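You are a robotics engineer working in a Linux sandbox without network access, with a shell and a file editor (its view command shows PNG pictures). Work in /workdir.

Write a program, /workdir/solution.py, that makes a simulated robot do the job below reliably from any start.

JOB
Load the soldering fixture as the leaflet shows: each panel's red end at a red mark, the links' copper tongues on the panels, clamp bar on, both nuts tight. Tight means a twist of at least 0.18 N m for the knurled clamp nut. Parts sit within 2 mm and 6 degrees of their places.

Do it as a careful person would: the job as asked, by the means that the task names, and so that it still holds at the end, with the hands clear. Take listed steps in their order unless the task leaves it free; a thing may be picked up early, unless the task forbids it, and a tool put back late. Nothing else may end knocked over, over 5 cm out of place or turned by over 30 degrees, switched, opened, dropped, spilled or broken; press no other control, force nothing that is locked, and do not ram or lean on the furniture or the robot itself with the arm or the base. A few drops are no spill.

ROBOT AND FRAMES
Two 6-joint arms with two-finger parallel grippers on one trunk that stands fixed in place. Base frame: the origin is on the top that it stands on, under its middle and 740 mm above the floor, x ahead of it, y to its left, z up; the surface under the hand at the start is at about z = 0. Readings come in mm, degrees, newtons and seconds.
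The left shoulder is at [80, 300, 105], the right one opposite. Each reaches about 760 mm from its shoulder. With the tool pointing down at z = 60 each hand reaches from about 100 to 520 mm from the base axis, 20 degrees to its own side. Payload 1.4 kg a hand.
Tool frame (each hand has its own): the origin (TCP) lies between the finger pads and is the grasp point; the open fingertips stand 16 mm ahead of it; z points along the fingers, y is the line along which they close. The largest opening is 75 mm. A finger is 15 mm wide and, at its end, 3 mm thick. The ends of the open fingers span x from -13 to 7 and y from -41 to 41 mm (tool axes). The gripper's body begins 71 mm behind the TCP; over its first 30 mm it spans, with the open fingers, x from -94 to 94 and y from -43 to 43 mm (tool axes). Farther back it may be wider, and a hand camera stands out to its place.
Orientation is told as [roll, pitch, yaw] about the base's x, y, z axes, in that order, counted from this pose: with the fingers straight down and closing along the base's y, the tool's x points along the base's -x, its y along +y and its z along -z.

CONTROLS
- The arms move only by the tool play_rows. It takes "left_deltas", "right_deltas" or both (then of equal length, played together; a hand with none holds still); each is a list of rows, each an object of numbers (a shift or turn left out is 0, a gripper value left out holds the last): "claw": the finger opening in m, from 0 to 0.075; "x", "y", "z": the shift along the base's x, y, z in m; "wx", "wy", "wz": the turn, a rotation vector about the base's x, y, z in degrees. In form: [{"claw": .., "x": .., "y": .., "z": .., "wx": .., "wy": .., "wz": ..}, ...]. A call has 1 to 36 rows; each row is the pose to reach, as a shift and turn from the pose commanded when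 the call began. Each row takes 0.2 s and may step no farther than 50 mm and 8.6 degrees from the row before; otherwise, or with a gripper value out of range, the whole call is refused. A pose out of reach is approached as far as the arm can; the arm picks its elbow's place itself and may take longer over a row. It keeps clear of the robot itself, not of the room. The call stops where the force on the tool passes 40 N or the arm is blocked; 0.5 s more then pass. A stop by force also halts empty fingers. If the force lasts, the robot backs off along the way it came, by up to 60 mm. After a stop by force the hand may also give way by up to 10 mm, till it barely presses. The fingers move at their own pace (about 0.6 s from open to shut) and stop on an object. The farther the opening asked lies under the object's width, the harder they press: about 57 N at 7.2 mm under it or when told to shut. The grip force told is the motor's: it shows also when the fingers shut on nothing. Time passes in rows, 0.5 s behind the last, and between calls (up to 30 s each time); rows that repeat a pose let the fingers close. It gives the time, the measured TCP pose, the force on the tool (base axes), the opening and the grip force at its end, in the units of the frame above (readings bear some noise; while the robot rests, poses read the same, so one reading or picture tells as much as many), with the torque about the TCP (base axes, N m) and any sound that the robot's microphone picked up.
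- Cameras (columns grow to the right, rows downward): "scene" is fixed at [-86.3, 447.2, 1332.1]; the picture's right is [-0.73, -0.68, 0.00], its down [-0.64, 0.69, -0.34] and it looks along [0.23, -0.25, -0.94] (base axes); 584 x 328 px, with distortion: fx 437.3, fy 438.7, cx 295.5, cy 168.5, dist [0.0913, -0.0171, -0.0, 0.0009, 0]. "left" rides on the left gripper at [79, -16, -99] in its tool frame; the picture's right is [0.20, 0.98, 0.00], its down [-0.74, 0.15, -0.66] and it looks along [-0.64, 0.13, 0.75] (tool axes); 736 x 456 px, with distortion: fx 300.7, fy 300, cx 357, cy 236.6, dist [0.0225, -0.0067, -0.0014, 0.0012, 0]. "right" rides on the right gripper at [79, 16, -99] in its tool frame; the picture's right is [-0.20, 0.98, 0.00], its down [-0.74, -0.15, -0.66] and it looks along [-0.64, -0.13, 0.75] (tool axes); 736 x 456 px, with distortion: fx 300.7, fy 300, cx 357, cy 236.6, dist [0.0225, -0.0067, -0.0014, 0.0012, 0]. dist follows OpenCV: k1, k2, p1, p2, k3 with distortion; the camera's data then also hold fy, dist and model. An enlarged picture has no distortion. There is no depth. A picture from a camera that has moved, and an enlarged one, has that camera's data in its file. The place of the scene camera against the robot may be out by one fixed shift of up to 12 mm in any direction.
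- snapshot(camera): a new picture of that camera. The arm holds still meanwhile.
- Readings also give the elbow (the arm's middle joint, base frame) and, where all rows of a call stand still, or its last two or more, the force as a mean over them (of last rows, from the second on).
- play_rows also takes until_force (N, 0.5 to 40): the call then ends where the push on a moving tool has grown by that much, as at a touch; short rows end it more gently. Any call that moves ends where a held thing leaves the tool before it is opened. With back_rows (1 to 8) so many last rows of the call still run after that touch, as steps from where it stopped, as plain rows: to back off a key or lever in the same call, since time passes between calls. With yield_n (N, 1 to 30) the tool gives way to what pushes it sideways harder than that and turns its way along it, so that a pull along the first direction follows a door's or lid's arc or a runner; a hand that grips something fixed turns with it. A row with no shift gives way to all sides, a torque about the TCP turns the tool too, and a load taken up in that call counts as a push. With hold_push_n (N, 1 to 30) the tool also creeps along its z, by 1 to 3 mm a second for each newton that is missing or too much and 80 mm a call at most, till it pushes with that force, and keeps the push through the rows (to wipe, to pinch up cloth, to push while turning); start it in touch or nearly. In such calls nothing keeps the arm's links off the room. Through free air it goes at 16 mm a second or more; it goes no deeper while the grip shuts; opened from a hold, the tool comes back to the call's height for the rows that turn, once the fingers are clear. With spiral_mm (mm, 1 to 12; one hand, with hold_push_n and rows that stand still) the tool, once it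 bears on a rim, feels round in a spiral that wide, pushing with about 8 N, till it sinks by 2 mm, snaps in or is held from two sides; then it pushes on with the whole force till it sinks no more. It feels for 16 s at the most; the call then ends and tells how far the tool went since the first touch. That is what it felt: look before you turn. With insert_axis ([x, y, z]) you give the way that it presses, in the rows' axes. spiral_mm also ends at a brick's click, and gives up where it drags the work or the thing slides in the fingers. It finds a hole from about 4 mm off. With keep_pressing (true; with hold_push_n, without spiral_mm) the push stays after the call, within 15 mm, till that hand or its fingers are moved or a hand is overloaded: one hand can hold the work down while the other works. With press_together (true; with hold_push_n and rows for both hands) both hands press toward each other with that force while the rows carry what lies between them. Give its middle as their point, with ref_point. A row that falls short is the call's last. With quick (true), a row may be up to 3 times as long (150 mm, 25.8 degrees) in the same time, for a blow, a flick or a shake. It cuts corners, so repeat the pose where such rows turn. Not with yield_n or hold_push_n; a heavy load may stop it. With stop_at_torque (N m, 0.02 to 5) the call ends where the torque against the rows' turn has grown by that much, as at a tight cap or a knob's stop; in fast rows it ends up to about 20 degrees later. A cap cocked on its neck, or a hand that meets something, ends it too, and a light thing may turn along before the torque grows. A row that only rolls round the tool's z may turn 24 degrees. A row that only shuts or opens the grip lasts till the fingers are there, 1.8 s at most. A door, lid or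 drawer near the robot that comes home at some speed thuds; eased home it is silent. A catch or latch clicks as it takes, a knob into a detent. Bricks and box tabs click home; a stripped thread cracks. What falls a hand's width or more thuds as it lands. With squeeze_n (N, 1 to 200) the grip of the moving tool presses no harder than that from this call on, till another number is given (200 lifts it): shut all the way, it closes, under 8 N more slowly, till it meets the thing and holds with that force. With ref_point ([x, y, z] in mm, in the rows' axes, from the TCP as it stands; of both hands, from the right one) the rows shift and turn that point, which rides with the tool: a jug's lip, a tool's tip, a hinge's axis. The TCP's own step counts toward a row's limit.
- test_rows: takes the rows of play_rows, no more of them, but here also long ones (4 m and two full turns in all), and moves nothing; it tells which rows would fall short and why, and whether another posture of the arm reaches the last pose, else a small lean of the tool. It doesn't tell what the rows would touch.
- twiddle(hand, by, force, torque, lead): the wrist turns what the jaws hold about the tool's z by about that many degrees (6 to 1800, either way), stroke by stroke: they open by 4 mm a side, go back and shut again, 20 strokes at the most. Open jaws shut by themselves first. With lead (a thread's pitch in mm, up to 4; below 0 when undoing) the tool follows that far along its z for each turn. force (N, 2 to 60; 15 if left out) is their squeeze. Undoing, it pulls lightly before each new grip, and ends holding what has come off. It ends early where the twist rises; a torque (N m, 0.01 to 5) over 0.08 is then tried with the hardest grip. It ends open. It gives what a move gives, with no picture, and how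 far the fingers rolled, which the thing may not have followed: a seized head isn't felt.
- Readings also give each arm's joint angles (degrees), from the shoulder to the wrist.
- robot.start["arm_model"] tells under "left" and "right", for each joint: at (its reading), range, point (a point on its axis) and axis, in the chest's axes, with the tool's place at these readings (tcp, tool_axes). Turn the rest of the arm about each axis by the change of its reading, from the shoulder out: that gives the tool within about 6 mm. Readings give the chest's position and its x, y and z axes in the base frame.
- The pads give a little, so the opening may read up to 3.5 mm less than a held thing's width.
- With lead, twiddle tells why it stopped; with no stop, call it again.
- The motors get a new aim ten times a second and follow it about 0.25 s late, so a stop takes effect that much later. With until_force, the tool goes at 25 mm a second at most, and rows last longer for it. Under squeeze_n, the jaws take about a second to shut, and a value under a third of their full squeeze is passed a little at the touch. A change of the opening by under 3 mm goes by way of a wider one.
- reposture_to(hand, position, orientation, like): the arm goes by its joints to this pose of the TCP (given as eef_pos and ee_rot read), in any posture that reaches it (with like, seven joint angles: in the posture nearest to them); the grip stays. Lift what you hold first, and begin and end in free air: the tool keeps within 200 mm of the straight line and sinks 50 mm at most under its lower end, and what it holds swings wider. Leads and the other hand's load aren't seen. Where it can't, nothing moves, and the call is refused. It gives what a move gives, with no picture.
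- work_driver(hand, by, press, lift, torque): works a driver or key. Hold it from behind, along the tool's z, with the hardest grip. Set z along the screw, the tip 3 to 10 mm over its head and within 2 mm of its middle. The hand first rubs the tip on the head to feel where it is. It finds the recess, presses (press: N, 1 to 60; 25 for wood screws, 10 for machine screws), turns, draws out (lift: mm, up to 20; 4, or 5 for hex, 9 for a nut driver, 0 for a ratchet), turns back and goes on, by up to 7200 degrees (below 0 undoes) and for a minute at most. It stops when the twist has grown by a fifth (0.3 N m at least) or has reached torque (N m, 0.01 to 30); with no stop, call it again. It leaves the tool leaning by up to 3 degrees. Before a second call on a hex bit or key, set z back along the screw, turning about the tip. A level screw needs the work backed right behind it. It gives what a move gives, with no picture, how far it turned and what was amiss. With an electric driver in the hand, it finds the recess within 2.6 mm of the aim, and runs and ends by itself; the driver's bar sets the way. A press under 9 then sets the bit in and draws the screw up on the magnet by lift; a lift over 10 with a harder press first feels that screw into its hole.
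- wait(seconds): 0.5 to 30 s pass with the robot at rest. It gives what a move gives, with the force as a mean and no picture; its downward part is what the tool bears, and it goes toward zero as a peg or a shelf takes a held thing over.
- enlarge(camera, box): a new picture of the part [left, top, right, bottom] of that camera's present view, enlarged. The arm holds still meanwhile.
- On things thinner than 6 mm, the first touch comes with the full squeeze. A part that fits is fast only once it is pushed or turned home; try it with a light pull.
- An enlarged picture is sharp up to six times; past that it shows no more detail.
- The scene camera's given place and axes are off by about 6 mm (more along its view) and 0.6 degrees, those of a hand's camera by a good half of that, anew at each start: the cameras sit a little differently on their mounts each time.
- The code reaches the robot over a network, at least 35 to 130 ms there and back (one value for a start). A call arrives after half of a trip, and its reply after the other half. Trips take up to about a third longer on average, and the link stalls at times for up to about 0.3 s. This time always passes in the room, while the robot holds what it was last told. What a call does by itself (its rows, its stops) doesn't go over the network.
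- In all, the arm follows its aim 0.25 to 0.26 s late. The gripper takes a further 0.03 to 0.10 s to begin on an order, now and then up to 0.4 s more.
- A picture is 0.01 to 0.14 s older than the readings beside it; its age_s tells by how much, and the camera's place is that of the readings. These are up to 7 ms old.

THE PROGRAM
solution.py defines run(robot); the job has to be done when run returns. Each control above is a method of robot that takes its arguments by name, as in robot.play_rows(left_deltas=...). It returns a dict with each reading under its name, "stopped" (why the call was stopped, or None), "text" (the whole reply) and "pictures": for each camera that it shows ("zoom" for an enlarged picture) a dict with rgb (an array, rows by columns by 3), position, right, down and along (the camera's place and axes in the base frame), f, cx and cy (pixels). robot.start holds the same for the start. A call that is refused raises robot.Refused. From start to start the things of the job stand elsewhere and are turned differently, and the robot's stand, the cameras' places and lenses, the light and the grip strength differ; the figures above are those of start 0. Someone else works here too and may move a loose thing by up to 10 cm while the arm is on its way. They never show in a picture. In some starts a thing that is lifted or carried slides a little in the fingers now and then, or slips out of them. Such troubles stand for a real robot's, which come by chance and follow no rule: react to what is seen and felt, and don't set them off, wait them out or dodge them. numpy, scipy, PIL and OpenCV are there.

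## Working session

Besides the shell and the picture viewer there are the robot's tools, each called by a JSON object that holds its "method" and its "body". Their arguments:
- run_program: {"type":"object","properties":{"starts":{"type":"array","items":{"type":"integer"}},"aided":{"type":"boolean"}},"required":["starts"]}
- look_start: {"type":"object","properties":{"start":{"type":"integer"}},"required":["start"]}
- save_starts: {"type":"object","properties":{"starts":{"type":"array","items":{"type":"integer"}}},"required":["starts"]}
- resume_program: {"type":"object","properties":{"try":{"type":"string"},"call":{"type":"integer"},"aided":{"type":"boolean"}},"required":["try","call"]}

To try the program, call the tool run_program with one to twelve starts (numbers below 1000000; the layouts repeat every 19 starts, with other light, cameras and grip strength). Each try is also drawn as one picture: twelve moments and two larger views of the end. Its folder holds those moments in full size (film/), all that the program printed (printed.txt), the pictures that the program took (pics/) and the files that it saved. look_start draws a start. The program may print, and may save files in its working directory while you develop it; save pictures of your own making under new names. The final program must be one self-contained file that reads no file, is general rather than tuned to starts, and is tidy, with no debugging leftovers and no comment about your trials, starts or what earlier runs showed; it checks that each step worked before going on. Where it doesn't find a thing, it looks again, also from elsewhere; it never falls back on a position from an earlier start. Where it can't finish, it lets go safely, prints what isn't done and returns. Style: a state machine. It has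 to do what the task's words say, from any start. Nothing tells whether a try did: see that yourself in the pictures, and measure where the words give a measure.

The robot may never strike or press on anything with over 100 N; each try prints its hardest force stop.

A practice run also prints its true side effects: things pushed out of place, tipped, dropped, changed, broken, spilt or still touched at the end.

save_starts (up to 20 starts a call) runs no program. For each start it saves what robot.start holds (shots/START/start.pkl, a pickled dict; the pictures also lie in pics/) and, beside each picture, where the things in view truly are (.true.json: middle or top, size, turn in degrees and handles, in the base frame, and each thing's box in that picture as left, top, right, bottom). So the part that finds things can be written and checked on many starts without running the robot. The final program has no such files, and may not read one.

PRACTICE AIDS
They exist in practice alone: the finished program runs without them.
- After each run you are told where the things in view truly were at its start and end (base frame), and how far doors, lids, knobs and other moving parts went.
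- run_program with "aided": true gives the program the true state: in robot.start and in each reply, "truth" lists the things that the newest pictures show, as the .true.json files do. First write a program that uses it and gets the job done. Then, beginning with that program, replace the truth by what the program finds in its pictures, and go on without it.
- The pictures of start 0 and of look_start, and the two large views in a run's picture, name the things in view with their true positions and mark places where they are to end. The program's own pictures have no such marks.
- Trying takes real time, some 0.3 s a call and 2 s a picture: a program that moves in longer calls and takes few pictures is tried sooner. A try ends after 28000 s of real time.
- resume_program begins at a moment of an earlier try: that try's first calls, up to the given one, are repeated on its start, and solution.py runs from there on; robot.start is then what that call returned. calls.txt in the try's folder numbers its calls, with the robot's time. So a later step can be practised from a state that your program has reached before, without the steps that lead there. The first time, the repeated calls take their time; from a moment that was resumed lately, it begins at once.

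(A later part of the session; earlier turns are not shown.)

```bash
cd /workdir && cat src/i_job.py
```

```text
# ----------------------------------------------------------------------------------------------
# The job, as a state machine. Each state is a method that returns the next state.
# ----------------------------------------------------------------------------------------------

MOST_SETBACKS = 10       # for one place
THREAD_START = 6.0       # how far over its seat a nut sits when it is put on
THREAD_PITCH = 1.0
STROKE_STEP, STROKE_ROWS = 12, 14
TIGHT_READING = 0.33     # N m: the twist asked for, the wrist's own friction and a margin


class State(enum.Enum):
    FIT_CAMERAS = enum.auto()
    FIND_FIXTURE = enum.auto()
    CALIBRATE_ARMS = enum.auto()
    SURVEY = enum.auto()
    CHOOSE = enum.auto()
    SEARCH = enum.auto()
    APPROACH = enum.auto()
    GRASP = enum.auto()
    CARRY = enum.auto()
    SET_DOWN = enum.auto()
    SEAT = enum.auto()
    TIGHTEN = enum.auto()
    VERIFY = enum.auto()
    INSPECT = enum.auto()
    RECOVER = enum.auto()
    FINISH = enum.auto()
    DONE = enum.auto()


class Job:
    def __init__(self, robot):
        self.bench = Bench()
        readings = dict(robot.start)
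        self.arms = [Arm(robot, side, readings, self.bench.calibration) for side in ("left", "right")]
        self.place, self.plan = self.bench.places[0], None
        self.held = None     # the pose of the part in the hand, in the tool's frame
        self.failed_state = None
        self.last_seen = None     # where a part was when it went missing

    def run(self, state=State.FIT_CAMERAS):
        while state is not State.DONE:
            trace("STATE", self, state)
            try:
                state = getattr(self, state.name.lower())()
            except Setback as setback:
                print(f"Setback with the {self.place.name}: {setback}.")
                self.place.setbacks += 1
                if state is not State.RECOVER:
                    self.failed_state = state
                state = State.RECOVER if self.place.setbacks <= MOST_SETBACKS + 2 else State.FINISH

    @property
    def arm(self):
        """The arm at work."""
        return self.arms[0]

    @property
    def kind(self):
        return self.place.kind

    def use(self, arm):
        """Makes this the arm at work, with the other one out of its way."""
        if arm is not self.arm:
            self.arms.reverse()
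        self.arms[1].park()

    def look_from(self, arm, pose):
        self.use(arm)
        arm.travel(pose, ROAMING_HEIGHT, FULL_OPENING)
        return arm.look()

    # Getting to know the robot and the bench.

    def fit_cameras(self):
        for arm in self.arms:
            for swing, roll in ((25, -90), (50, -45), (75, -90), (40, 0), (0, -90)):
                arm.travel(arm.lookout(swing, roll=roll), ROAMING_HEIGHT, FULL_OPENING)
                if arm.fit_mount(arm.look()):
                    break
            trace("mount", arm.side, swing, difference(arm.mount, arm.given_mount))
        return State.FIND_FIXTURE

    def find_fixture(self):
        for radius, swing, arm in itertools.product((240, 310), (-10, -40, 20, -60, 45), self.arms):
            view = self.look_from(arm, arm.lookout(swing, radius))
            fit = find_fixture(view, angle_doubt=4.0)
            trace("find", view, fit)
            if fit:
                self.bench.calibration.begin(fit.world)
                return State.CALIBRATE_ARMS
        print("The fixture was not found.")
        return State.FINISH

    def calibrate_arms(self):
        points = apply(self.bench.fixture, list(itertools.product((-55, 0, 55), range(-170, 171, 34), [PLATE_TOP])))
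        for arm in list(self.arms):
            sightings = 0
            for pose in itertools.islice(lookouts(arm, points), 7):
                view = self.look_from(arm, pose)
                fit = find_fixture(view, 2.0 if sightings else 4.0, near=self.bench.fixture)
                trace("calibrate", view, fit)
                if fit:
                    self.bench.calibration.add(arm, inverse(arm.mount @ fit.pose))
                    view.pose = arm.pose @ arm.mount
                    self.bench.scan(view)
                    sightings += 1
                if sightings == 3:
                    break
        return State.SURVEY

    def look_for(self, kinds, middle, reach, looks):
        for arm, pose in itertools.islice(search_round(self.arms, self.arm, middle, reach), looks):
            if not any(self.bench.lacks(kind) for kind in kinds):
                break
            self.bench.scan(self.look_from(arm, pose))

    def survey(self):
        self.look_for(KINDS, place_of(self.bench.fixture), reach=450, looks=12)
        return State.CHOOSE

    # Fetching a part.

    def choose(self):
        self.place = next((place for place in self.bench.places if not place.filled), self.place)
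        if self.place.filled or self.place.setbacks > MOST_SETBACKS:
            return State.FINISH
        if self.bench.lacks(self.kind):
            return State.SEARCH
        self.plan = choose_plan(self.bench, self.arms, self.place)
        trace("plan", self.place.name, self.plan)
        if not self.plan:
            self.bench.parts = [part for part in self.bench.parts if part.kind is not self.kind]
            self.place.setbacks += 2
            raise Setback(f"no {self.kind.name} is within reach")
        return State.APPROACH

    def search(self):
        middle, reach = (place_of(self.bench.fixture), 450) if self.last_seen is None else (self.last_seen, 110)
        self.look_for([self.kind], middle, reach, looks=14)
        self.last_seen = None
        if self.bench.lacks(self.kind):
            print(f"A {self.kind.name} was not found.")
            self.place.setbacks += 4
        return State.CHOOSE

    def approach(self):
        self.use(self.plan.arm)
        part, before = self.plan.part, place_of(self.plan.part.pose)
        part.merit = 0.0
        view = self.look_from(self.arm, at_height(part.pose @ self.plan.grasp, ROAMING_HEIGHT))
        if part not in self.bench.scan(view) or length(place_of(part.pose) - before) > 25:
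            raise Setback("the part is not where it was")
        self.plan = plan_for(self.bench, self.arms, part, self.place, takers=[self.arm])
        trace("approach", place_of(part.pose) - before, self.plan)
        if not self.plan:
            raise Setback("the part lies otherwise than it seemed to")
        return State.GRASP

    def grasp(self):
        arm, kind, part, grasp = self.arm, self.kind, self.plan.part, self.plan.grasp
        arm.travel(part.pose @ grasp @ shift(z=kind.tip_height - kind.height - 7), ROAMING_HEIGHT, kind.opening)
        view = arm.look(place_of(part.pose))
        fit = locate(view, kind.shape, [part.pose], (4, 4, 3, 1.5, 1.5, 3), span=7.5)
        trace("pregrasp", view, fit, part.pose)
        if not good(fit, 0.6):
            raise Setback("the part is no longer under the hand")
        part.pose = fit.world
        goal = part.pose @ grasp
        if length(apply(inverse(goal), place_of(arm.pose))[:2]) > 3:
            arm.settle(goal @ shift(z=kind.tip_height - kind.height - 5), 2.0)
        arm.settle(goal, 1.2)
        if lies_flat(kind, part.pose):
            arm.move(shift(z=-3) @ goal)
        trace("at grasp", difference(goal, arm.pose), arm.force)
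        arm.set_opening(0, squeeze_n=kind.squeeze)
        trace("closed", arm.opening, difference(goal, arm.pose), arm.force, arm.readings[arm.side + "_finger_force"])
        self.held = inverse(grasp)
        if not self.holding():
            raise Setback("the fingers did not close on the part")
        return State.CARRY

    def holding(self):
        return self.held is not None and -4.5 < self.arm.opening - self.kind.width < 2

    def carry(self):
        top = max(CARRY_HEIGHT, self.bench.assembly.corners[:, 2].max() + 9)
        goal = shift(z=self.kind.entry + 8 if self.plan.direct else 12) @ self.plan.goal
        self.arm.travel(goal @ inverse(self.held), top + inverse(self.held)[2, 3])
        return State.SEAT if self.plan.direct else State.SET_DOWN

    def see_held(self, view, others=()):
        """Finds how the part sits in the fingers; gives its pose in the base frame."""
        if not self.holding():
            raise Setback("the part has left the fingers")
        tool, shape = self.arm.pose, self.kind.shape
        doubt = (4, 4, 3, 0.7 if self.kind is BARS else 2.5, 3, 2)
        fit = locate(view, shape, [tool @ self.held], doubt, others, span=5)
        if not good(fit, 0.85):
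            pivots = [tool @ shift(z=10) @ turn(y=angle) @ shift(z=drop - 10) @ self.held
                      for angle in (-24, -12, 0, 12, 24) for drop in (0, 5)]
            fits = [fit, locate(view, shape, pivots, 2 * np.array(doubt), others, span=12.5, finalists=5)]
            fit = max(filter(None, fits), key=lambda fit: fit.merit, default=None)
        trace("held", view, fit, tool @ self.held)
        if not good(fit, 0.6, 18):
            raise Setback("the part is not seen in the fingers")
        self.held = inverse(tool) @ fit.world
        return fit.world

    def let_go(self):
        """Opens the fingers a little and lifts them clear of the part."""
        self.arm.set_opening(min(max(self.arm.opening, self.kind.width) + 10, FULL_OPENING))
        self.held = None
        self.arm.move(shift(z=self.kind.height - self.kind.tip_height + 12) @ self.arm.pose, pace=12)

    def set_down(self):
        arm, part = self.arm, self.plan.part
        if self.failed_state is not State.SET_DOWN:
            self.see_held(arm.look(place_of(arm.pose @ self.held)))
        goal = self.plan.goal @ inverse(self.held)
        goal = shift(z=max(0.0, -apply(goal, (0, 0, FINGER_TIP))[2])) @ goal
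        arm.move(shift(z=3) @ goal, pace=6)
        arm.touch_down(goal)
        trace("set down", difference(goal, arm.pose), arm.force)
        self.let_go()
        part.pose, part.merit, part.rim, self.failed_state = self.plan.goal, 0.0, (), None
        self.place.setbacks += 0.5
        return State.CHOOSE

    # Putting a part in its place.

    def near_stud(self):
        """The top of the stud that is nearer to the resting arm."""
        return min(apply(self.bench.fixture, [(0, y, STUD_TOP) for y in (-STUD_Y, STUD_Y)]),
                   key=lambda stud: length(stud - self.arms[1].linkage.base))

    def see_bar_end(self, bar):
        """The hand that holds the bar sees neither hole, so the other one corrects its pose on the fixture."""
        helper, bench = self.arms[1], self.bench
        view = helper.look(0.8 * self.near_stud() + 0.2 * place_of(bench.fixture), zoom=2.2)
        hand = finger_shape(BARS.width), self.arm.pose
        fixture = bench.sight_fixture(helper, view, [hand, (BAR, bench.fixture @ bar)], learn=False)
        fit = locate(view, BAR, [fixture @ bar], (10, 0.4, 0.8, 0.5, 0.5, 0.15), [hand, (bench.assembly, fixture)],
                     span=20)
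        trace("bar end", view, fit, fixture @ bar, fit and fit.spread)
        if not good(fit, 0.6) or fit.spread[0] > 1.5:
            raise Setback("the bar's end is not seen")
        return inverse(fixture) @ fit.world

    def gauge(self):
        """Looks at the held part and the fixture together; gives the poses of both."""
        arm, bench = self.arm, self.bench
        view = arm.look(place_of(arm.pose @ self.held))
        fixture = bench.sight_fixture(arm, view, [(self.kind.shape, arm.pose @ self.held)])
        part = self.see_held(view, [(bench.assembly, fixture)])
        if self.kind is BARS:
            part = fixture @ self.see_bar_end(inverse(fixture) @ part)
            self.held = inverse(arm.pose) @ part
        return fixture, part

    def seat(self):
        """Lines the part up just over its guides, then lowers it; if it catches, lifts it and starts over."""
        arm, helper, kind = *self.arms, self.kind
        if kind is BARS:
            points = self.near_stud() + box(-40, 40, -50, 50, -30, 0)
            poses = list(lookouts(helper, points, avoid=arm))[:3]
            helper.travel(poses[int(self.place.setbacks) % len(poses)], ROAMING_HEIGHT, FULL_OPENING)
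        bottom = THREAD_START if kind is NUTS else 0.0
        pushes, last_height = 0, math.inf
        for attempt in range(18):
            fixture, part = self.gauge()
            error = self.place.error(fixture, part)
            height, off = error[2], length(error[:2]) + kind.span * math.radians(abs(error[5]))
            trace("seat", error, off, pushes, arm.force)
            stuck = pushes > 1 and height > last_height - 0.4
            if pushes and height - bottom < (1.3 if stuck else 0.7) and self.place.holds(fixture, shift(z=-height) @ part):
                return State.TIGHTEN if kind is NUTS else State.VERIFY
            if pushes:
                pushes = 0 if stuck or off > 2.2 else pushes + 1
            elif off < kind.tolerance + 0.05 * attempt and height < kind.entry + 4.5:
                pushes = 1
            target = bottom - 0.5 - pushes if pushes else kind.entry + 2.5
            if arm.move(shift(z=target) @ self.place.home(fixture, part) @ inverse(self.held), pace=4):
                raise Setback("the hand was stopped over the fixture")
            last_height = height
        raise Setback("the part does not go into its place")

    def nut_height(self, expected):
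        """Looks at the nut on its stud; gives the pose of its seat and how far over it the nut is."""
        bench = self.bench
        nut = self.place.pose @ shift(z=expected)
        view = self.arm.look(place_of(bench.fixture @ nut))
        fixture = bench.sight_fixture(self.arm, view, [(NUT, bench.fixture @ nut)])
        fit = locate(view, NUT, [fixture @ nut], (0.2, 0.2, 4, 0.5, 0.5, 1), [(bench.assembly, fixture)])
        trace("nut", view, fit, fixture @ self.place.pose)
        if not good(fit, 0.6, 18) or length(self.place.error(fixture, fit.world)[:2]) > 1:
            raise Setback("the nut is not on its stud")
        return shift(*place_of(fixture @ self.place.pose)), self.place.error(fixture, fit.world)[2]

    def tighten(self):
        """Turns the nut down stroke by stroke, until it bears on the bar and the wrist feels it tight."""
        arm, height, squeeze = self.arm, THREAD_START, 40

        def turn_nut(axis, step, rows):
            start = inverse(axis) @ arm.pose
            poses = [axis @ turn(z=-angle) @ shift(z=-THREAD_PITCH * angle / 360) @ start
                     for angle in step * np.arange(1, rows + 1)]
            arm.follow(list(itertools.takewhile(arm.can_reach, poses)))
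            trace("turned", difference(inverse(axis) @ arm.pose @ TOOL_DOWN, np.eye(4)), arm.force, arm.twist, arm.opening)
            return arm.twist > TIGHT_READING

        if self.held is not None:
            turn_nut(shift(*place_of(arm.pose @ self.held)), 8, 12)
            arm.set_opening(NUTS.opening)
            self.held = None
        for stroke in range(40):
            if stroke < 2 or stroke % 4 == 0:
                seat, height = self.nut_height(height)
                squeeze += 8 if height < 0.1 and stroke > 12 else 0
            arm.swivel(seat, stroke_start(arm, seat @ shift(z=height)), NUTS.opening)
            arm.set_opening(0, squeeze_n=squeeze)
            if abs(arm.opening - NUTS.width) > 4:
                raise Setback("the fingers missed the nut")
            tight = turn_nut(seat, STROKE_STEP, STROKE_ROWS) and turn_nut(seat, 2, 6)
            arm.set_opening(NUTS.opening)
            height = max(height - THREAD_PITCH * STROKE_STEP * STROKE_ROWS / 360, 0.0)
            if tight:
                return State.VERIFY
        raise Setback("the nut does not get tight")

    def verify(self):
        arm, bench, place = self.arm, self.bench, self.place
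        self.let_go()
        view = arm.look(place_of(bench.fixture @ place.pose))
        fixture = bench.sight_fixture(arm, view, [(self.kind.shape, bench.fixture @ place.pose)])
        doubt = (0.3, 0.3, 3, 0.7, 0.7, 1) if self.kind in (BARS, NUTS) else (1.5, 1.5, 3, 3, 3, 3)
        fit = locate(view, self.kind.shape, [fixture @ place.pose], doubt, [(bench.assembly, fixture)])
        trace("verify", view, fit, fixture @ place.pose)
        if not good(fit, 0.65, 18) or not place.holds(fixture, fit.world):
            raise Setback("the part did not stay in its place")
        place.filled, place.play = True, inverse(fixture @ place.pose) @ fit.world
        bench.forget(self.plan.part)
        bench.update_assembly()
        return State.CHOOSE if bench.open_places(self.kind) or self.kind is BARS else State.INSPECT

    def inspect(self):
        """After each sort of part: is everything that was put in still there?"""
        bench = self.bench
        unchecked = [place for place in bench.places if place.filled]
        for attempt in range(6):
            points = apply(bench.fixture, np.vstack([apply(place.pose, box(-25, 25, -15, 15, 0, 10))
                                                     for place in unchecked]))
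            arm = min(self.arms, key=lambda arm: length(points.mean(axis=0) - arm.linkage.base))
            view = self.look_from(arm, list(lookouts(arm, points))[max(attempt - 1, 0)])
            fixture = bench.sight_fixture(arm, view)
            unchecked = [place for place in unchecked if not bench.shows_filled(view, fixture, place)]
            trace("unchecked", [place.name for place in unchecked])
            if not unchecked:
                return State.CHOOSE
        for place in unchecked:
            print(f"The {place.name} is no longer in its place.")
            place.filled, place.setbacks = False, place.setbacks + 3
            self.last_seen = place_of(bench.fixture @ place.pose)
        bench.update_assembly()
        return State.CHOOSE

    # When a step has not worked, and the end.

    def recover(self):
        arm, bench = self.arm, self.bench
        if self.failed_state in (State.FIT_CAMERAS, State.FIND_FIXTURE, State.CALIBRATE_ARMS):
            return self.failed_state
        if self.plan and self.failed_state in (State.APPROACH, State.GRASP):
            arm.failed_poses.append(self.plan.part.pose @ self.plan.grasp)
        if self.holding():
            arm.failed_poses.append(self.plan.goal @ self.plan.grasp)
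            part = self.plan.part
            origin, part.pose = part.pose, arm.pose @ self.held
            self.plan = (relay_plan(bench, self.arms, part, self.place, [(arm, inverse(self.held), 0.0)])
                         or dataclasses.replace(self.plan, goal=origin, direct=False))
            part.pose = origin
            self.use(arm)
            return State.CARRY
        self.let_go()
        if self.plan:
            bench.forget(self.plan.part)
            self.last_seen, self.plan = place_of(at_height(arm.pose, 0)), None
        bench.scan(self.look_from(arm, at_height(arm.pose, ROAMING_HEIGHT)))
        return State.CHOOSE

    def finish(self):
        with contextlib.suppress(Setback):
            if self.holding():
                self.arm.touch_down(at_height(self.arm.pose, FINGER_TIP))
            self.let_go()
        for arm in self.arms:
            with contextlib.suppress(Setback):
                arm.park()
        missing = [place.name for place in self.bench.places if not place.filled]
        print("Not done: " + ", ".join(missing) + "." if missing else "The fixture is loaded and both nuts are tight.")
        return State.DONE


def run(robot):
    Job(robot).run()
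```

```bash
cd /workdir && cat src/f_arm.py src/e_kin.py
```

```text
# ----------------------------------------------------------------------------------------------
# One arm with its gripper and camera.
# ----------------------------------------------------------------------------------------------

FINGER_TIP = 16.0
FULL_OPENING = 75.0


class Setback(Exception):
    """A step did not work; the state machine lets go, looks again and retries."""


class Arm:
    def __init__(self, robot, side, readings, calibration):
        self.robot, self.side, self.readings, self.calibration = robot, side, readings, calibration
        self.linkage = Linkage(robot.start["arm_model"][side], robot.start["chest position"])
        self.outward = math.copysign(1, self.linkage.base[1])
        self.failed_poses = []
        self.lens = View(robot.start["pictures"][side])
        self.given_mount = self.mount = inverse(self.read_pose) @ self.lens.read_pose

    @property
    def read_pose(self):
        roll, pitch, yaw = self.readings[f"{self.side}_ee_rot"]
        return (shift(*self.readings[f"{self.side}_eef_pos"])
                @ turn(z=yaw) @ turn(y=pitch) @ turn(x=roll) @ TOOL_DOWN)

    @property
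    def pose(self):
        """Where the tool truly is, as far as the calibration tells."""
        angles = self.linkage.angles(self.read_pose)
        return self.linkage.pose(angles + self.calibration.errors(self.side, angles))

    @property
    def opening(self):
        return self.readings[f"{self.side}_grip_width"]

    @property
    def force(self):
        return np.array(self.readings[f"{self.side}_force"])

    @property
    def twist(self):
        """The torque against a clockwise turn about the vertical, in N m."""
        return self.readings[f"{self.side}_wrist_torque"][2]

    def angles_for(self, pose):
        angles = self.linkage.angles(pose)
        return angles - self.calibration.errors(self.side, angles)

    def margin(self, pose):
        return self.linkage.margin(self.angles_for(pose))

    def room(self, pose):
        """How many mm the camera and the wrist have to spare from the arms' bases and the camera pole."""
        base = self.linkage.base[:2]
        posts = np.array([base, base * (1, -1), (0, 0)])
        gaps = np.linalg.norm(self.extent(pose)[:, None] - posts, axis=2)
        return float((gaps - ((85, 110, 75), (115, 140, 95))).min())

    def can_reach(self, pose):
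        return self.margin(pose) > 2 and self.room(pose) > 0

    def extent(self, pose):
        """The camera and the wrist, seen from above."""
        return apply(pose, [place_of(self.given_mount), self.linkage.wrist])[:, :2]

    def call(self, control, **arguments):
        try:
            reply = getattr(self.robot, control)(**arguments)
        except self.robot.Refused as refusal:
            raise Setback(f"{control} was refused: {refusal}") from refusal
        self.readings.update(reply)
        return reply

    def rows(self, steps, opening=None):
        rows = [dict(zip(("x", "y", "z", "wx", "wy", "wz"), map(float, np.r_[step[:3] / 1000, step[3:]])))
                for step in np.array(steps, float)]
        if opening is not None:
            rows[0]["claw"] = opening / 1000
        return {f"{self.side}_deltas": rows}

    def play(self, steps, opening=None, **options):
        reply = self.call("play_rows", **self.rows(steps, opening), **options)
        if "out of reach" in reply["text"]:
            trace("reach", [line for line in reply["text"].splitlines() if "out of reach" in line])
            raise Setback(f"the {self.side} hand cannot get there")
        return reply

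    def set_opening(self, opening, **options):
        self.play([np.zeros(6)], opening, **options)

    def move(self, goal, opening=None, pace=40.0, **options):
        """Goes to a true pose, by at most pace mm a row. Tells why it was stopped, if it was."""
        start, end = self.read_pose, self.linkage.pose(self.angles_for(goal))
        rough = self.linkage.path(start, end, np.linspace(0, 1, 9))
        steps = np.array([difference(b, a) for a, b in zip(rough, rough[1:])]).reshape(-1, 2, 3)
        count = math.ceil(8 * (np.linalg.norm(steps, axis=2) / (pace, 7.5)).max() + 1e-6)
        sizes = np.ones(count) if count < 3 else np.r_[0.5, np.ones(count - 1), 0.5, 0.2]
        poses = self.linkage.path(start, end, np.cumsum(sizes) / sizes.sum())
        while poses:
            batch, poses = poses[:22], poses[22:]
            reply = self.play([difference(pose, start) for pose in batch], opening, **options)
            if reply["stopped"]:
                return reply["stopped"]
            start, opening = batch[-1], None
        return None

    def follow(self, poses, opening=None):
        """Goes through true poses, one a row."""
        steps = [difference(self.linkage.pose(self.angles_for(pose)), self.read_pose) for pose in poses]
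        if steps:
            self.play(steps, opening, quick=True)

    def swivel(self, axis, goal, opening):
        """Goes to a pose by turning round a vertical axis, with the open fingers about a thing on it."""
        for _ in range(4):
            rolls = [self.linkage.angles(pose)[[0, 5]].sum() for pose in (self.pose, goal)]
            angle = rolls[1] - rolls[0]
            if abs(angle) < 6:
                break
            sizes = np.r_[0.5, np.ones(math.ceil(abs(angle) / 18)), 0.5, 0.2]
            turns = np.cumsum(sizes) / sizes.sum() * angle
            self.follow([axis @ turn(z=done - angle) @ inverse(axis) @ goal for done in turns if abs(done) < 178], opening)
        self.settle(goal, 2.5)

    def touch_down(self, goal):
        """Lowers the hand, a little past the goal if need be, until something bears it."""
        while self.pose[2, 3] > goal[2, 3] - 6:
            height = self.pose[2, 3]
            stopped = self.move(at_height(goal, height - 4), pace=2)
            if stopped or self.pose[2, 3] > height - 1.5:
                return

    def travel(self, goal, height, opening=None):
        """Rises to a height, crosses over at it and comes down to the goal."""
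        stages = [goal]
        if length(difference(goal, self.pose)[:2]) > 12 or length(difference(goal, self.pose)[3:]) > 12:
            stages[:0] = [at_height(pose, height) for pose in (self.pose, goal) if pose[2, 3] < height - 5]
        for stage in stages:
            stopped = self.move(stage, opening if stage is goal else None)
            if stopped:
                raise Setback(f"the {self.side} arm was stopped on its way: {stopped}")

    def lookout(self, swing, radius=270.0, roll=-90.0):
        """A high pose to look from; swing and roll count away from the other arm."""
        return (shift(*self.linkage.base[:2]) @ turn(z=swing * self.outward) @ shift(radius, 0, 150)
                @ turn(z=roll * self.outward) @ TOOL_DOWN)

    def park(self):
        if length(difference(self.lookout(45), self.pose)) > 25:
            self.travel(self.lookout(45), 120)

    def settle(self, goal, tolerance):
        """Corrects what friction leaves over, until the readings say that the goal is reached."""
        for _ in range(3):
            error = difference(goal, self.pose)
            if max(length(error[:2]), abs(error[2]) / 1.5, length(error[3:]) / 1.5) < tolerance:
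                return
            stopped = self.move(goal, pace=15)
            if stopped:
                raise Setback(f"the {self.side} arm was stopped: {stopped}")

    def look(self, at=None, zoom=1.6):
        """A view from the hand's camera: all of it, or enlarged round a point of the base frame."""
        camera = self.pose @ self.mount
        if at is None:
            view = View(self.call("snapshot", camera=self.side)["pictures"][self.side])
        else:
            area = self.lens.area(apply(inverse(camera), at), zoom)
            view = View(self.call("enlarge", camera=self.side, box=area)["pictures"]["zoom"])
        view.pose = camera
        view.fingers = [(finger_shape(round(self.opening) + 0.01), inverse(self.mount))]
        return view

    def fit_mount(self, view):
        """Finds how the camera sits on the gripper from the open fingers' outline."""
        fit = Fit(view, finger_shape(FULL_OPENING), inverse(self.given_mount), (4, 4, 4, 0.2, 0.2, 0.2),
                  reaches=(36, 20, 12, 8, 4, 3), spacing=4)
        if fit.share < 0.8:
            return False
        self.mount = inverse(fit.pose)
        return True
# ----------------------------------------------------------------------------------------------
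# Kinematics, from the robot's own arm model.
# ----------------------------------------------------------------------------------------------

class Linkage:
    """An arm's six angles: swing, upper arm, elbow, wrist pitch, wrist side tilt, roll."""

    def __init__(self, model, chest):
        real = [i for i, axis in enumerate(model["axis"]) if any(axis)]
        axes, at, ranges = (np.array(model[key], float)[real] for key in ("axis", "at", "range"))
        points = np.array(model["point"])[real] + chest
        tool = shift(*np.add(model["tcp"], chest)) @ turn(*rotation_vector(np.array(model["tool_axes"]).T))
        wrist = points[5] + axes[5] * np.dot(points[4] - points[5], axes[5])
        self.base = np.array([*points[0, :2], points[1, 2]])
        self.offset, self.upper, self.fore, self.drop = np.linalg.norm(
            np.diff([self.base, *points[1:4], wrist], axis=0), axis=1)
        self.wrist = apply(inverse(tool), wrist)
        angles = self.angles(tool)
        swung = turn(z=angles[0])[:3, :3]
        signs = np.sign(np.sum(axes * swung.T[[2, 1, 1, 1, 0, 2]], axis=1))
        self.limits = np.sort(angles[:, None] + signs[:, None] * (ranges - at[:, None]), axis=1)
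        self.limits[2, 0] = 12.0

    def pose(self, angles):
        swing, upper, elbow, pitch, side, roll = angles
        return (shift(*self.base) @ turn(z=swing) @ shift(x=self.offset) @ turn(y=upper)
                @ shift(z=self.upper) @ turn(y=elbow) @ shift(z=self.fore) @ turn(y=pitch)
                @ shift(z=-self.drop) @ turn(x=side) @ turn(z=roll) @ TOOL_DOWN @ shift(*-self.wrist))

    def angles(self, pose):
        """The angles for a tool pose; out of reach, the elbow comes out straight."""
        x, y, z = apply(pose, self.wrist) - self.base
        swing = math.atan2(y, x)
        hand = turn(z=-math.degrees(swing)) @ pose @ TOOL_DOWN
        pitch, roll = math.atan2(hand[0, 2], hand[2, 2]), math.atan2(hand[1, 0], hand[1, 1])
        side = -math.atan2(hand[1, 2], math.hypot(hand[1, 0], hand[1, 1]))
        out = math.hypot(x, y) - self.offset + self.drop * math.sin(pitch)
        up = z + self.drop * math.cos(pitch)
        bend = (out ** 2 + up ** 2 - self.upper ** 2 - self.fore ** 2) / (2 * self.upper * self.fore)
        elbow = math.acos(min(max(bend, -1.0), 1.0))
        upper = math.atan2(out, up) - math.atan2(self.fore * math.sin(elbow),
                                                 self.upper + self.fore * math.cos(elbow))
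        return np.degrees([swing, upper, elbow, pitch - upper - elbow, side, roll])

    def margin(self, angles):
        """How many degrees the joint nearest to its end has left."""
        return float(min((angles - self.limits[:, 0]).min(), (self.limits[:, 1] - angles).min()))

    def path(self, start, end, shares):
        """Tool poses on the way between two, with the wrist swinging round the arm's base."""
        def polar(pose):
            angles, wrist = self.angles(pose), apply(pose, self.wrist) - self.base
            return np.array([angles[0], length(wrist[:2]), wrist[2], angles[1:4].sum(), *angles[4:]])

        return [shift(*self.base) @ turn(z=swing) @ shift(x=out, z=up) @ turn(y=pitch) @ turn(x=side)
                @ turn(z=roll) @ TOOL_DOWN @ shift(*-self.wrist)
                for swing, out, up, pitch, side, roll
                in polar(start) + np.outer(shares, polar(end) - polar(start))]


class Calibration:
    """The fixture's place and both arms' joint errors, fitted to the hands' sightings of the fixture."""

    JOINT_DOUBT = (0.5, 0.8, 1.0, 2.0, 2.5, 4.0, 0.6, 0.6)
    SIGHTING_DOUBT = np.array([1.2, 1.2, 1.2, 0.3, 0.3, 0.3])
    SLOTS = {"left": slice(3, 11), "right": slice(11, 19)}

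    def __init__(self):
        self.prior, self.values = np.zeros(19), np.zeros(19)
        self.doubt = np.array((30, 30, 6) + 2 * self.JOINT_DOUBT)
        self.sightings, self.slopes = [], []

    def begin(self, fixture):
        self.prior[:3] = self.values[:3] = *fixture[:2, 3], yaw_of(fixture)

    def fixture(self, values=None):
        x, y, yaw = (self.values if values is None else values)[:3]
        return shift(x, y) @ turn(z=yaw)

    def errors(self, side, angles, values=None):
        """True minus read joint angles: a fixed part, and a sag that grows with the arm's reach."""
        values = (self.values if values is None else values)[self.SLOTS[side]]
        upper, fore = np.sin(np.radians([angles[1], angles[1] + angles[2]]))
        return values[:6] + [0, values[6] * (upper + fore - 1.2), values[7] * (fore - 0.9), 0, 0, 0]

    def misses(self, sighting, values):
        arm, angles, tool_on_fixture = sighting
        pose = arm.linkage.pose(angles + self.errors(arm.side, angles, values))
        return difference(self.fixture(values) @ tool_on_fixture, pose) / self.SIGHTING_DOUBT

    def add(self, arm, tool_on_fixture):
        angles = arm.linkage.angles(arm.read_pose)
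        if any(other is arm and np.abs(old - angles).max() < 8 for other, old, _ in self.sightings):
            return
        new = arm, angles, tool_on_fixture
        slopes = [self.misses(new, self.values + step) - self.misses(new, self.values) for step in np.eye(19) / 10]
        self.sightings.append(new)
        self.slopes.append(10 * np.transpose(slopes))
        jacobian = np.vstack(self.slopes + [np.diag(1 / self.doubt)])
        for _ in range(4):
            residual = np.concatenate([self.misses(sighting, self.values) for sighting in self.sightings]
                                      + [(self.values - self.prior) / self.doubt])
            self.values = self.values - np.linalg.lstsq(jacobian, residual, rcond=None)[0]
        trace("calib", arm.side, self.misses(new, self.values), self.values[:3], self.values[self.SLOTS[arm.side]])
```

```bash
cd /workdir && cat src/g_bench.py src/d_find.py src/c_things.py
```

```text
# ----------------------------------------------------------------------------------------------
# What is known of the bench: the fixture, its places, the loose parts and the free table.
# ----------------------------------------------------------------------------------------------

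GRID = 10.0
TABLE_CELLS = np.moveaxis(np.mgrid[0:560:GRID, -820:820:GRID, 0:1], 0, -1)[:, :, 0]
BAR_SEAT = PAD_TOP + 3
NUT_SEAT = BAR_SEAT + 12


@dataclasses.dataclass(eq=False)
class Place:
    name: str
    kind: Kind
    pose: np.ndarray     # in the fixture's frame
    filled: bool = False
    play: np.ndarray = dataclasses.field(default_factory=shift)     # how its part sits in it
    setbacks: int = 0

    def home(self, fixture, part):
        """Of the poses in which a part fills this place, the one nearest to the part's own."""
        if self.kind is NUTS:
            return fixture @ self.pose @ turn(z=yaw_of(inverse(fixture) @ part))
        return min((fixture @ self.pose @ turn(z=twin) for twin in self.kind.twins),
                   key=lambda pose: length(difference(pose, part)))

    def error(self, fixture, part):
        return difference(inverse(self.home(fixture, part)) @ part, np.eye(4))

    def holds(self, fixture, part, slack=0.0):
        error = self.error(fixture, part)
        return length(error[:2]) < 1.7 + slack and abs(error[2]) < 1.6 + slack and length(error[3:]) < 3 + slack


@dataclasses.dataclass(eq=False)
class Part:
    kind: Kind
    pose: np.ndarray     # in the base frame
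    merit: float = 0.0
    rim: np.ndarray = ()     # points of the tray's rim close by


def leaflet_places():
    """The places in the leaflet's order; a panel's +x end is red, a link's tongues point along +y."""
    places = [Place(f"panel {i + 1}", PANELS, shift(0, NEST_Y[i], PAD_TOP) @ turn(z=90 - 90 * MARK_SIDE[i]))
              for i in (0, 2, 4, 1, 3)]
    places += [Place(f"link between panels {i + 1} and {i + 2}", LINKS,
                     shift(-MARK_SIDE[i] * PIN_X, NEST_Y[i] - 29, PLATE_TOP) @ turn(z=-90 * MARK_SIDE[i]))
               for i in (0, 2, 1, 3)]
    places.append(Place("clamp bar", BARS, shift(z=BAR_SEAT) @ turn(z=90)))
    return places + [Place(f"nut beside panel {n}", NUTS, shift(0, y, NUT_SEAT))
                     for n, y in ((1, STUD_Y), (5, -STUD_Y))]


class Bench:
    def __init__(self):
        self.calibration = Calibration()
        self.places = leaflet_places()
        self.parts = []
        self.assembly = FIXTURE
        self.bare = np.zeros(TABLE_CELLS.shape[:2], bool)

    @property
    def fixture(self):
        return self.calibration.fixture()

    def loose(self, kind):
        return [part for part in self.parts if part.kind is kind]

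    def open_places(self, kind):
        return [place for place in self.places if place.kind is kind and not place.filled]

    def lacks(self, kind):
        return len(self.loose(kind)) < len(self.open_places(kind))

    def forget(self, part):
        self.parts = [other for other in self.parts if other is not part]

    def shape_with(self, places):
        """One shape of the fixture and the parts in these places, to be recognised as a whole."""
        solids = fixture_solids([place.pose[1, 3] for place in places if place.kind is PANELS])
        for place in places:
            for corners, material in place.kind.shape.solids:
                look = STEEL if place.kind in (BARS, NUTS) else SHADED if material == DARK else material
                solids.append((apply(place.pose @ place.play, corners), look))
        return Shape(solids)

    def update_assembly(self):
        self.assembly = self.shape_with([place for place in self.places if place.filled])

    def sight_fixture(self, arm, view, others=(), learn=True):
        """The fixture's pose as this view has it; the sighting also refines the calibration."""
        for span in (7.5, 25):
            fit = locate(view, self.assembly, [self.fixture], (8, 8, 8, 1.5, 1.5, 1.5), others, span)
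            trace("fixture", view, fit, self.fixture)
            if good(fit, 0.62, 60):
                if learn and good(fit, 0.8, 150):
                    self.calibration.add(arm, inverse(arm.mount @ fit.pose))
                    view.pose = arm.pose @ arm.mount
                return view.pose @ fit.pose
        raise Setback("the fixture is not seen where it should be")

    def shows_filled(self, view, fixture, place):
        """Whether a view from some way off shows a part in this place."""
        rest = self.shape_with([other for other in self.places if other.filled and other is not place])
        fit = locate(view, place.kind.shape, [fixture @ place.pose], (0.7, 0.7, 0.7, 1, 1, 1), [(rest, fixture)])
        trace("  inspect " + place.name, view, fit, fixture @ place.pose)
        return good(fit, 0.75, 20) and place.holds(fixture, fit.world, slack=0.4)

    def scan(self, view):
        """Notes the loose parts and the bare table that a view shows; gives the parts seen."""
        pixels = view.pixels(TABLE_CELLS)
        near = np.linalg.norm(TABLE_CELLS - place_of(view.pose), axis=2) < 2.2 * view.pose[2, 3]
        self.bare |= view.inside(pixels, 6) & near & (paint_of(view.colours(pixels)) == MAT)
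        seen = []
        for kind in KINDS:
            filled = [place for place in self.places if place.kind is kind and place.filled]
            for fit in kind.find(view, ()) if self.open_places(kind) else ():
                if all(length(place.error(self.fixture, fit.world)[:2]) > 15 for place in filled):
                    seen.append(self.note(kind, fit, view))
                    trace("  seen " + kind.name, view, fit)
        return seen

    def note(self, kind, fit, view):
        same = [part for part in self.loose(kind)
                if kind is BARS or length(difference(part.pose, fit.world)[:2]) < max(kind.width, 20)]
        part = same[0] if same else Part(kind, fit.world, -math.inf)
        self.parts = [other for other in self.parts if other not in same] + [part]
        if fit.merit > 0.8 * part.merit or length(difference(part.pose, fit.world)[:2]) > 12:
            part.pose, part.merit = fit.world, fit.merit
            part.rim = tray_rim(view, fit.world)
        return part

    def clearance(self, points, but):
        """How far these points stay from the fixture, its load and the loose parts."""
        things = [(self.assembly, self.fixture)]
        things += [(part.kind.shape, part.pose) for part in self.parts if part is not but]
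        return min(shape.distance(apply(inverse(pose), points)) for shape, pose in things)

    def on_fixture(self, part):
        return bool(np.all(np.abs(apply(inverse(self.fixture), place_of(part.pose))[:2]) < (75, 190)))

    def has_room(self, part, pose):
        """Whether a long part could lie so, on bare mat from end to end."""
        points = apply(pose, [(x, 0, 5) for x in np.linspace(-part.kind.radius, part.kind.radius, 25)])
        cells = np.clip(np.round((points - TABLE_CELLS[0, 0])[:, :2] / GRID), 0, np.array(self.bare.shape) - 1)
        return self.bare[tuple(cells.astype(int).T)].all() and self.clearance(points, part) > 20

    def free_spots(self, radius, but):
        """Points of the table with bare mat all round."""
        room = cv2.distanceTransform(np.pad(self.bare, 1).astype(np.uint8), cv2.DIST_L2, 5)[1:-1, 1:-1] * GRID
        spots = TABLE_CELLS[::2, ::2][room[::2, ::2] > radius]
        return [spot for spot in spots if self.clearance(np.array([spot + 5 * UP]), but) > radius]


def tray_rim(view, pose):
    """Points round a part at which the black tray borders on the green mat."""
    cells = np.moveaxis(np.mgrid[-44:45:2, -44:45:2, 8:9], 0, -1)[:, :, 0] + (*pose[:2, 3], 0)
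    pixels = view.pixels(cells)
    paint = paint_of(view.colours(pixels))
    hidden = np.isfinite(cast_all(view.fingers, view.rays(pixels.reshape(-1, 2)))[0]).reshape(paint.shape)
    hidden |= ~view.inside(pixels, 8)

    def near(mask):
        return cv2.dilate(mask.astype(np.uint8), np.ones((5, 5), np.uint8)) > 0

    tray = cv2.morphologyEx((paint == DARK).astype(np.uint8), cv2.MORPH_OPEN, np.ones((3, 3), np.uint8)) > 0
    return cells[tray & near(paint == MAT) & ~near(hidden)]
# ----------------------------------------------------------------------------------------------
# Finding things in a view.
# ----------------------------------------------------------------------------------------------

WORK_AREA = np.array([(20.0, -820.0), (560.0, 820.0)])


def locate(view, shape, guesses, doubt, others=(), span=0.0, finalists=3):
    """The best fit of a shape near any of the guesses; fit.world is its pose in the base frame.

    others: (shape, pose) of what may hide it or lie behind it. span: how far round to search.
    """
    to_camera = inverse(view.pose)
    others = view.fingers + [(other, to_camera @ pose) for other, pose in others]
    steps = np.linspace(-span, span, 2 * round(span / 2.5) + 1)
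    shifts = np.array(list(itertools.product(steps, steps, [0.0]))) @ to_camera[:3, :3].T
    starts = []
    for guess in guesses:
        guess = to_camera @ guess
        outline = Outline(view, shape, guess, others, spacing=9)
        if len(outline) >= 6:
            scale = view.f / np.median(apply(guess, outline.points)[:, 2])
            for rank, (offset, merit) in enumerate(outline.best_shifts(view, guess, shifts, max(1.5 * scale, 1.5))):
                starts.append((rank, -merit, scale, guess, shift(*offset) @ guess))
    fits = []
    for rank, _, scale, guess, start in sorted(starts, key=lambda entry: entry[:2])[:finalists]:
        if rank and any(fit.share > 0.88 for fit in fits):
            break
        reaches = [round(max(mm * scale, least)) for mm, least in ((4, 6), (2, 4), (1, 3), (0, 3))]
        fit = Fit(view, shape, guess, doubt, others, reaches, start, spacing=np.clip(2.5 * scale, 3, 7))
        fit.world = view.pose @ fit.pose
        fits.append(fit)
    return max(fits, key=lambda fit: fit.merit, default=None)


def good(fit, share=0.7, count=25):
    return fit is not None and fit.share >= share and fit.count >= count


def patches(view, material, height):
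    """Patches of a material's colour in the work area, as (pose, length, width) at that height."""
    mask = (view.paint == material).astype(np.uint8)
    gap = max(3, round(view.f / 70))
    mask = cv2.morphologyEx(mask, cv2.MORPH_CLOSE, np.ones((gap, gap), np.uint8))
    mask = cv2.morphologyEx(mask, cv2.MORPH_OPEN, np.ones((2, 2), np.uint8))
    for contour in cv2.findContours(mask, cv2.RETR_EXTERNAL, cv2.CHAIN_APPROX_SIMPLE)[0]:
        points = view.ground(contour[:, 0], height)[:, :2]
        (x, y), (long, short), yaw = cv2.minAreaRect(points.astype(np.float32))
        if long < short:
            long, short, yaw = short, long, yaw + 90
        if cv2.contourArea(contour) > 20 and np.all((WORK_AREA[0] < (x, y)) & ((x, y) < WORK_AREA[1])):
            yield shift(x, y) @ turn(z=yaw), long, short


def find_fixture(view, angle_doubt, near=None):
    """Fits the fixture where red marks lie as its own do: near a known pose, or else wholly in view."""
    spots = np.array([place_of(pose)[:2] for pose, long, short in patches(view, RED, PLATE_TOP)
                      if 22 < long < 44 and short < 16])
    guesses = []
    for (a, b), (m, n) in itertools.product(itertools.combinations(spots, 2),
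                                            itertools.permutations(MARKS[:, :2], 2)):
        if abs(length(b - a) / length(n - m) - 1) < 0.1:
            yaw = math.degrees(math.atan2(*(b - a)[::-1]) - math.atan2(*(n - m)[::-1]))
            guess = shift(*(a + b) / 2) @ turn(z=yaw) @ shift(*-(m + n) / 2)
            if all(length(difference(guess, other)) > 8 for other in guesses):
                guesses.append(guess)
    if near is not None:
        guesses = [near] + [guess for guess in guesses if length(difference(guess, near)) < 55]
    fit = locate(view, FIXTURE, guesses, (15, 15, 12, angle_doubt, angle_doubt, 4), span=10, finalists=6)
    if good(fit, 0.8, 200) and (near is not None or view.inside(view.pixels(apply(fit.world, MARKS)), 10).all()):
        return fit
    return None


def panel_guesses(view):
    for pose, long, short in patches(view, CELL, 14):
        if 25 < long < 62 and 15 < short < 46:
            yield [pose @ turn(z=yaw) @ shift(z=11) for yaw in (0, 90, 180, 270)]
    for pose, long, short in patches(view, RED, 14):
        if 26 < long < 46 and short < 14:
            yield [pose @ turn(z=yaw) @ shift(x=-25.5, z=11) for yaw in (90, 270)]


def link_guesses(view):
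    for pose, long, short in patches(view, WOOD, 14):
        if 45 < long < 125 and 7 < short < 60:
            yield [pose @ turn(z=yaw + skew) @ shift(z=3) for yaw in (0, 180) for skew in (-9, 0, 9)]


def bar_guesses(view):
    for pose, long, short in patches(view, BLUE, 8):
        if 90 < long < 420 and 14 < short < 60:
            yield [pose @ shift(x=end * (long / 2 - 174)) for end in (-1, 1)]


def nut_guesses(view):
    for pose, long, short in patches(view, RED, 12):
        if 22 < long < 60 and 18 < short < 38:
            slants = [np.eye(4)] + [turn(*25 * np.array([math.cos(a), math.sin(a)])) for a in np.arange(6) * np.pi / 3]
            yield [shift(*pose[:2, 3], 13) @ slant @ shift(z=-10) for slant in slants]


@dataclasses.dataclass(eq=False)
class Kind:
    """A sort of part: how it looks, how it is held and how it goes into its place."""
    name: str
    shape: Shape
    guesses: object      # gives, for a view, lists of poses at which one may lie
    tilt_doubt: float
    width: float         # between the fingers
    opening: float       # of the fingers as they come down round it
    tip_height: float    # of the fingertips over its underside, in the grip
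    squeeze: float
    entry: float         # how far over its seat it first meets a guide, pin or stud
    span: float          # from its middle to what has to line up with the fixture
    tolerance: float     # how well it has to be lined up before it is lowered
    twins: tuple         # turns about z after which it is the same

    @property
    def height(self):
        return self.shape.corners[:, 2].max()

    @property
    def radius(self):
        return np.linalg.norm(self.shape.corners[:, :2], axis=1).max()

    def find(self, view, others):
        doubt = (10, 10, 8, self.tilt_doubt, self.tilt_doubt, 10)
        fits = [locate(view, self.shape, guesses, doubt, others, span=10, finalists=4)
                for guesses in self.guesses(view)]
        found = []
        for fit in sorted(filter(good, fits), key=lambda fit: -fit.merit):
            if fit.spread[:2].max() < 7.5 and all(length(difference(fit.world, other.world)[:2]) > 12
                                                for other in found):
                found.append(fit)
        return found


PANELS = Kind("panel", PANEL, panel_guesses, tilt_doubt=3, width=36, opening=50, tip_height=-2.5,
              squeeze=25, entry=GUIDE_TOP - PAD_TOP, span=25, tolerance=1.3, twins=(0,))
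LINKS = Kind("link", LINK, link_guesses, tilt_doubt=3, width=12, opening=28, tip_height=11,
             squeeze=40, entry=PIN_TOP - PLATE_TOP, span=18, tolerance=0.9, twins=(0,))
BARS = Kind("clamp bar", BAR, bar_guesses, tilt_doubt=1, width=20, opening=36, tip_height=3,
            squeeze=200, entry=STUD_TOP - COLLAR_TOP, span=STUD_Y, tolerance=1.1, twins=(0, 180))
NUTS = Kind("nut", NUT, nut_guesses, tilt_doubt=10, width=27.5, opening=43, tip_height=5,
            squeeze=30, entry=8, span=0, tolerance=0.7, twins=tuple(range(0, 360, 15)))
KINDS = PANELS, LINKS, BARS, NUTS
# ----------------------------------------------------------------------------------------------
# The things of the job. Each frame has its origin in the middle of the underside, with z up.
# ----------------------------------------------------------------------------------------------

PLATE_TOP, PAD_TOP, COLLAR_TOP, PIN_TOP, GUIDE_TOP, STUD_TOP = 12.0, 20.0, 24.5, 24.0, 26.0, 43.0
NEST_Y = (116.0, 58.0, 0.0, -58.0, -116.0)
MARK_SIDE = (-1, 1, -1, 1, -1)
MARKS = np.array([(53.5 * side, y, PLATE_TOP) for side, y in zip(MARK_SIDE, NEST_Y)])
PIN_X, STUD_Y = 39.5, 158.0


def fixture_solids(covered=()):
    """covered: the y of the nests whose pad lies in a panel's shadow."""
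    solids = [(box(-66, 66, -184, 184, -1, 0), MAT), (box(-59.8, 59.8, -177.7, 177.7, 0, PLATE_TOP), PLATE)]
    guide = ((0, PLATE_TOP), (3.5, PLATE_TOP), (0, 23.3), (1.8, GUIDE_TOP), (3.5, GUIDE_TOP))
    for (mark_x, y, _) in MARKS:
        solids.append((box(mark_x - 4, mark_x + 4, y - 16, y + 16, PLATE_TOP, PLATE_TOP + 0.05), RED))
        solids.append((box(-24.7, 24.7, y - 11.75, y + 11.75, PLATE_TOP, PAD_TOP - 0.3),
                       SHADED if y in covered else DARK))
        for a, b in itertools.product((-1, 1), repeat=2):
            beside = [(21 * a + w, y + b * (18.5 + u), z) for w in (-3.5, 3.5) for u, z in guide]
            at_end = [(a * (29.5 + u), y + 12.5 * b + w, z) for w in (-3.5, 3.5) for u, z in guide]
            solids += [(np.array(beside), DARK), (np.array(at_end), DARK)]
    for y in (-STUD_Y, STUD_Y):
        solids.append((cylinder(0, y, 9, PLATE_TOP, COLLAR_TOP, 12), STEEL))
        solids.append((cylinder(0, y, 3, COLLAR_TOP, STUD_TOP, 8), STEEL))
    return solids


def hole(x, radius, z):
    return cylinder(x, 0, radius, z, z + 0.02, 10), HOLE


@functools.lru_cache(maxsize=64)
def finger_shape(opening):
    """Both fingers in the tool's frame, from sections of z, front x, back x, inner y, outer y."""
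    sections = ((16, 4.7, -4.1, 0, 2.15), (14.5, 6.6, -6.3, 0, 2.4), (4, 5.9, -16.2, 0, 4.85),
                (-10, 5.8, -29.3, 0.9, 7.3), (-26, 5.6, -43.8, 1.9, 14.1), (-40, 5.6, -60.7, 3.9, 20))
    solids = [(box(-75, 5, -60, 60, -90, -62), PALM)]
    for side in (-1, 1):
        rings = [[(x, side * (opening / 2 + y), z) for x in (front, back) for y in (inner, outer)]
                 for z, front, back, inner, outer in sections]
        solids += [(np.array(lower + upper), FINGER) for lower, upper in zip(rings, rings[1:])]
        solids.append((box(-90, 7, side * opening / 2, side * (opening / 2 + 32), -75, -40), PALM))
    return Shape(solids)


FIXTURE = Shape(fixture_solids())
PANEL = Shape([(box(-28.65, 28.65, -17.85, 17.85, -0.1, 3), DARK), (box(21.8, 28.65, -17.85, 17.85, 3, 3.02), RED),
               (box(-21.45, 21.8, -15.95, 15.95, 3, 3.02), CELL),
               (box(23.1, 27.55, -2.9, 2.9, 3, 3.04), COPPER), (box(-27.55, -23.1, -2.9, 2.9, 3, 3.04), COPPER)])
LINK = Shape([(box(-35.6, 35.6, -6, 6, 0, 22), WOOD), (box(-31.4, 31.4, 6, 6.5, 11.7, 18.5), COPPER),
              (box(26.4, 31.4, 6, 16.8, 11.7, 12.2), COPPER), (box(-31.4, -26.4, 6, 16.8, 11.7, 12.2), COPPER),
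              hole(-18, 2.4, 22), hole(18, 2.4, 22)])
BAR = Shape([(box(-171.8, 171.8, -9.78, 9.78, 2.2, 12), BLUE), hole(-STUD_Y, 4, 12), hole(STUD_Y, 4, 12)])
NUT = Shape([(np.vstack([cylinder(0, 0, 13.7, 5.9, 14.1), cylinder(0, 0, 12.95, 6, 15)]), RED),
             (cylinder(0, 0, 6.5, 0, 6, 12), STEEL), hole(0, 3.25, 15)])
```

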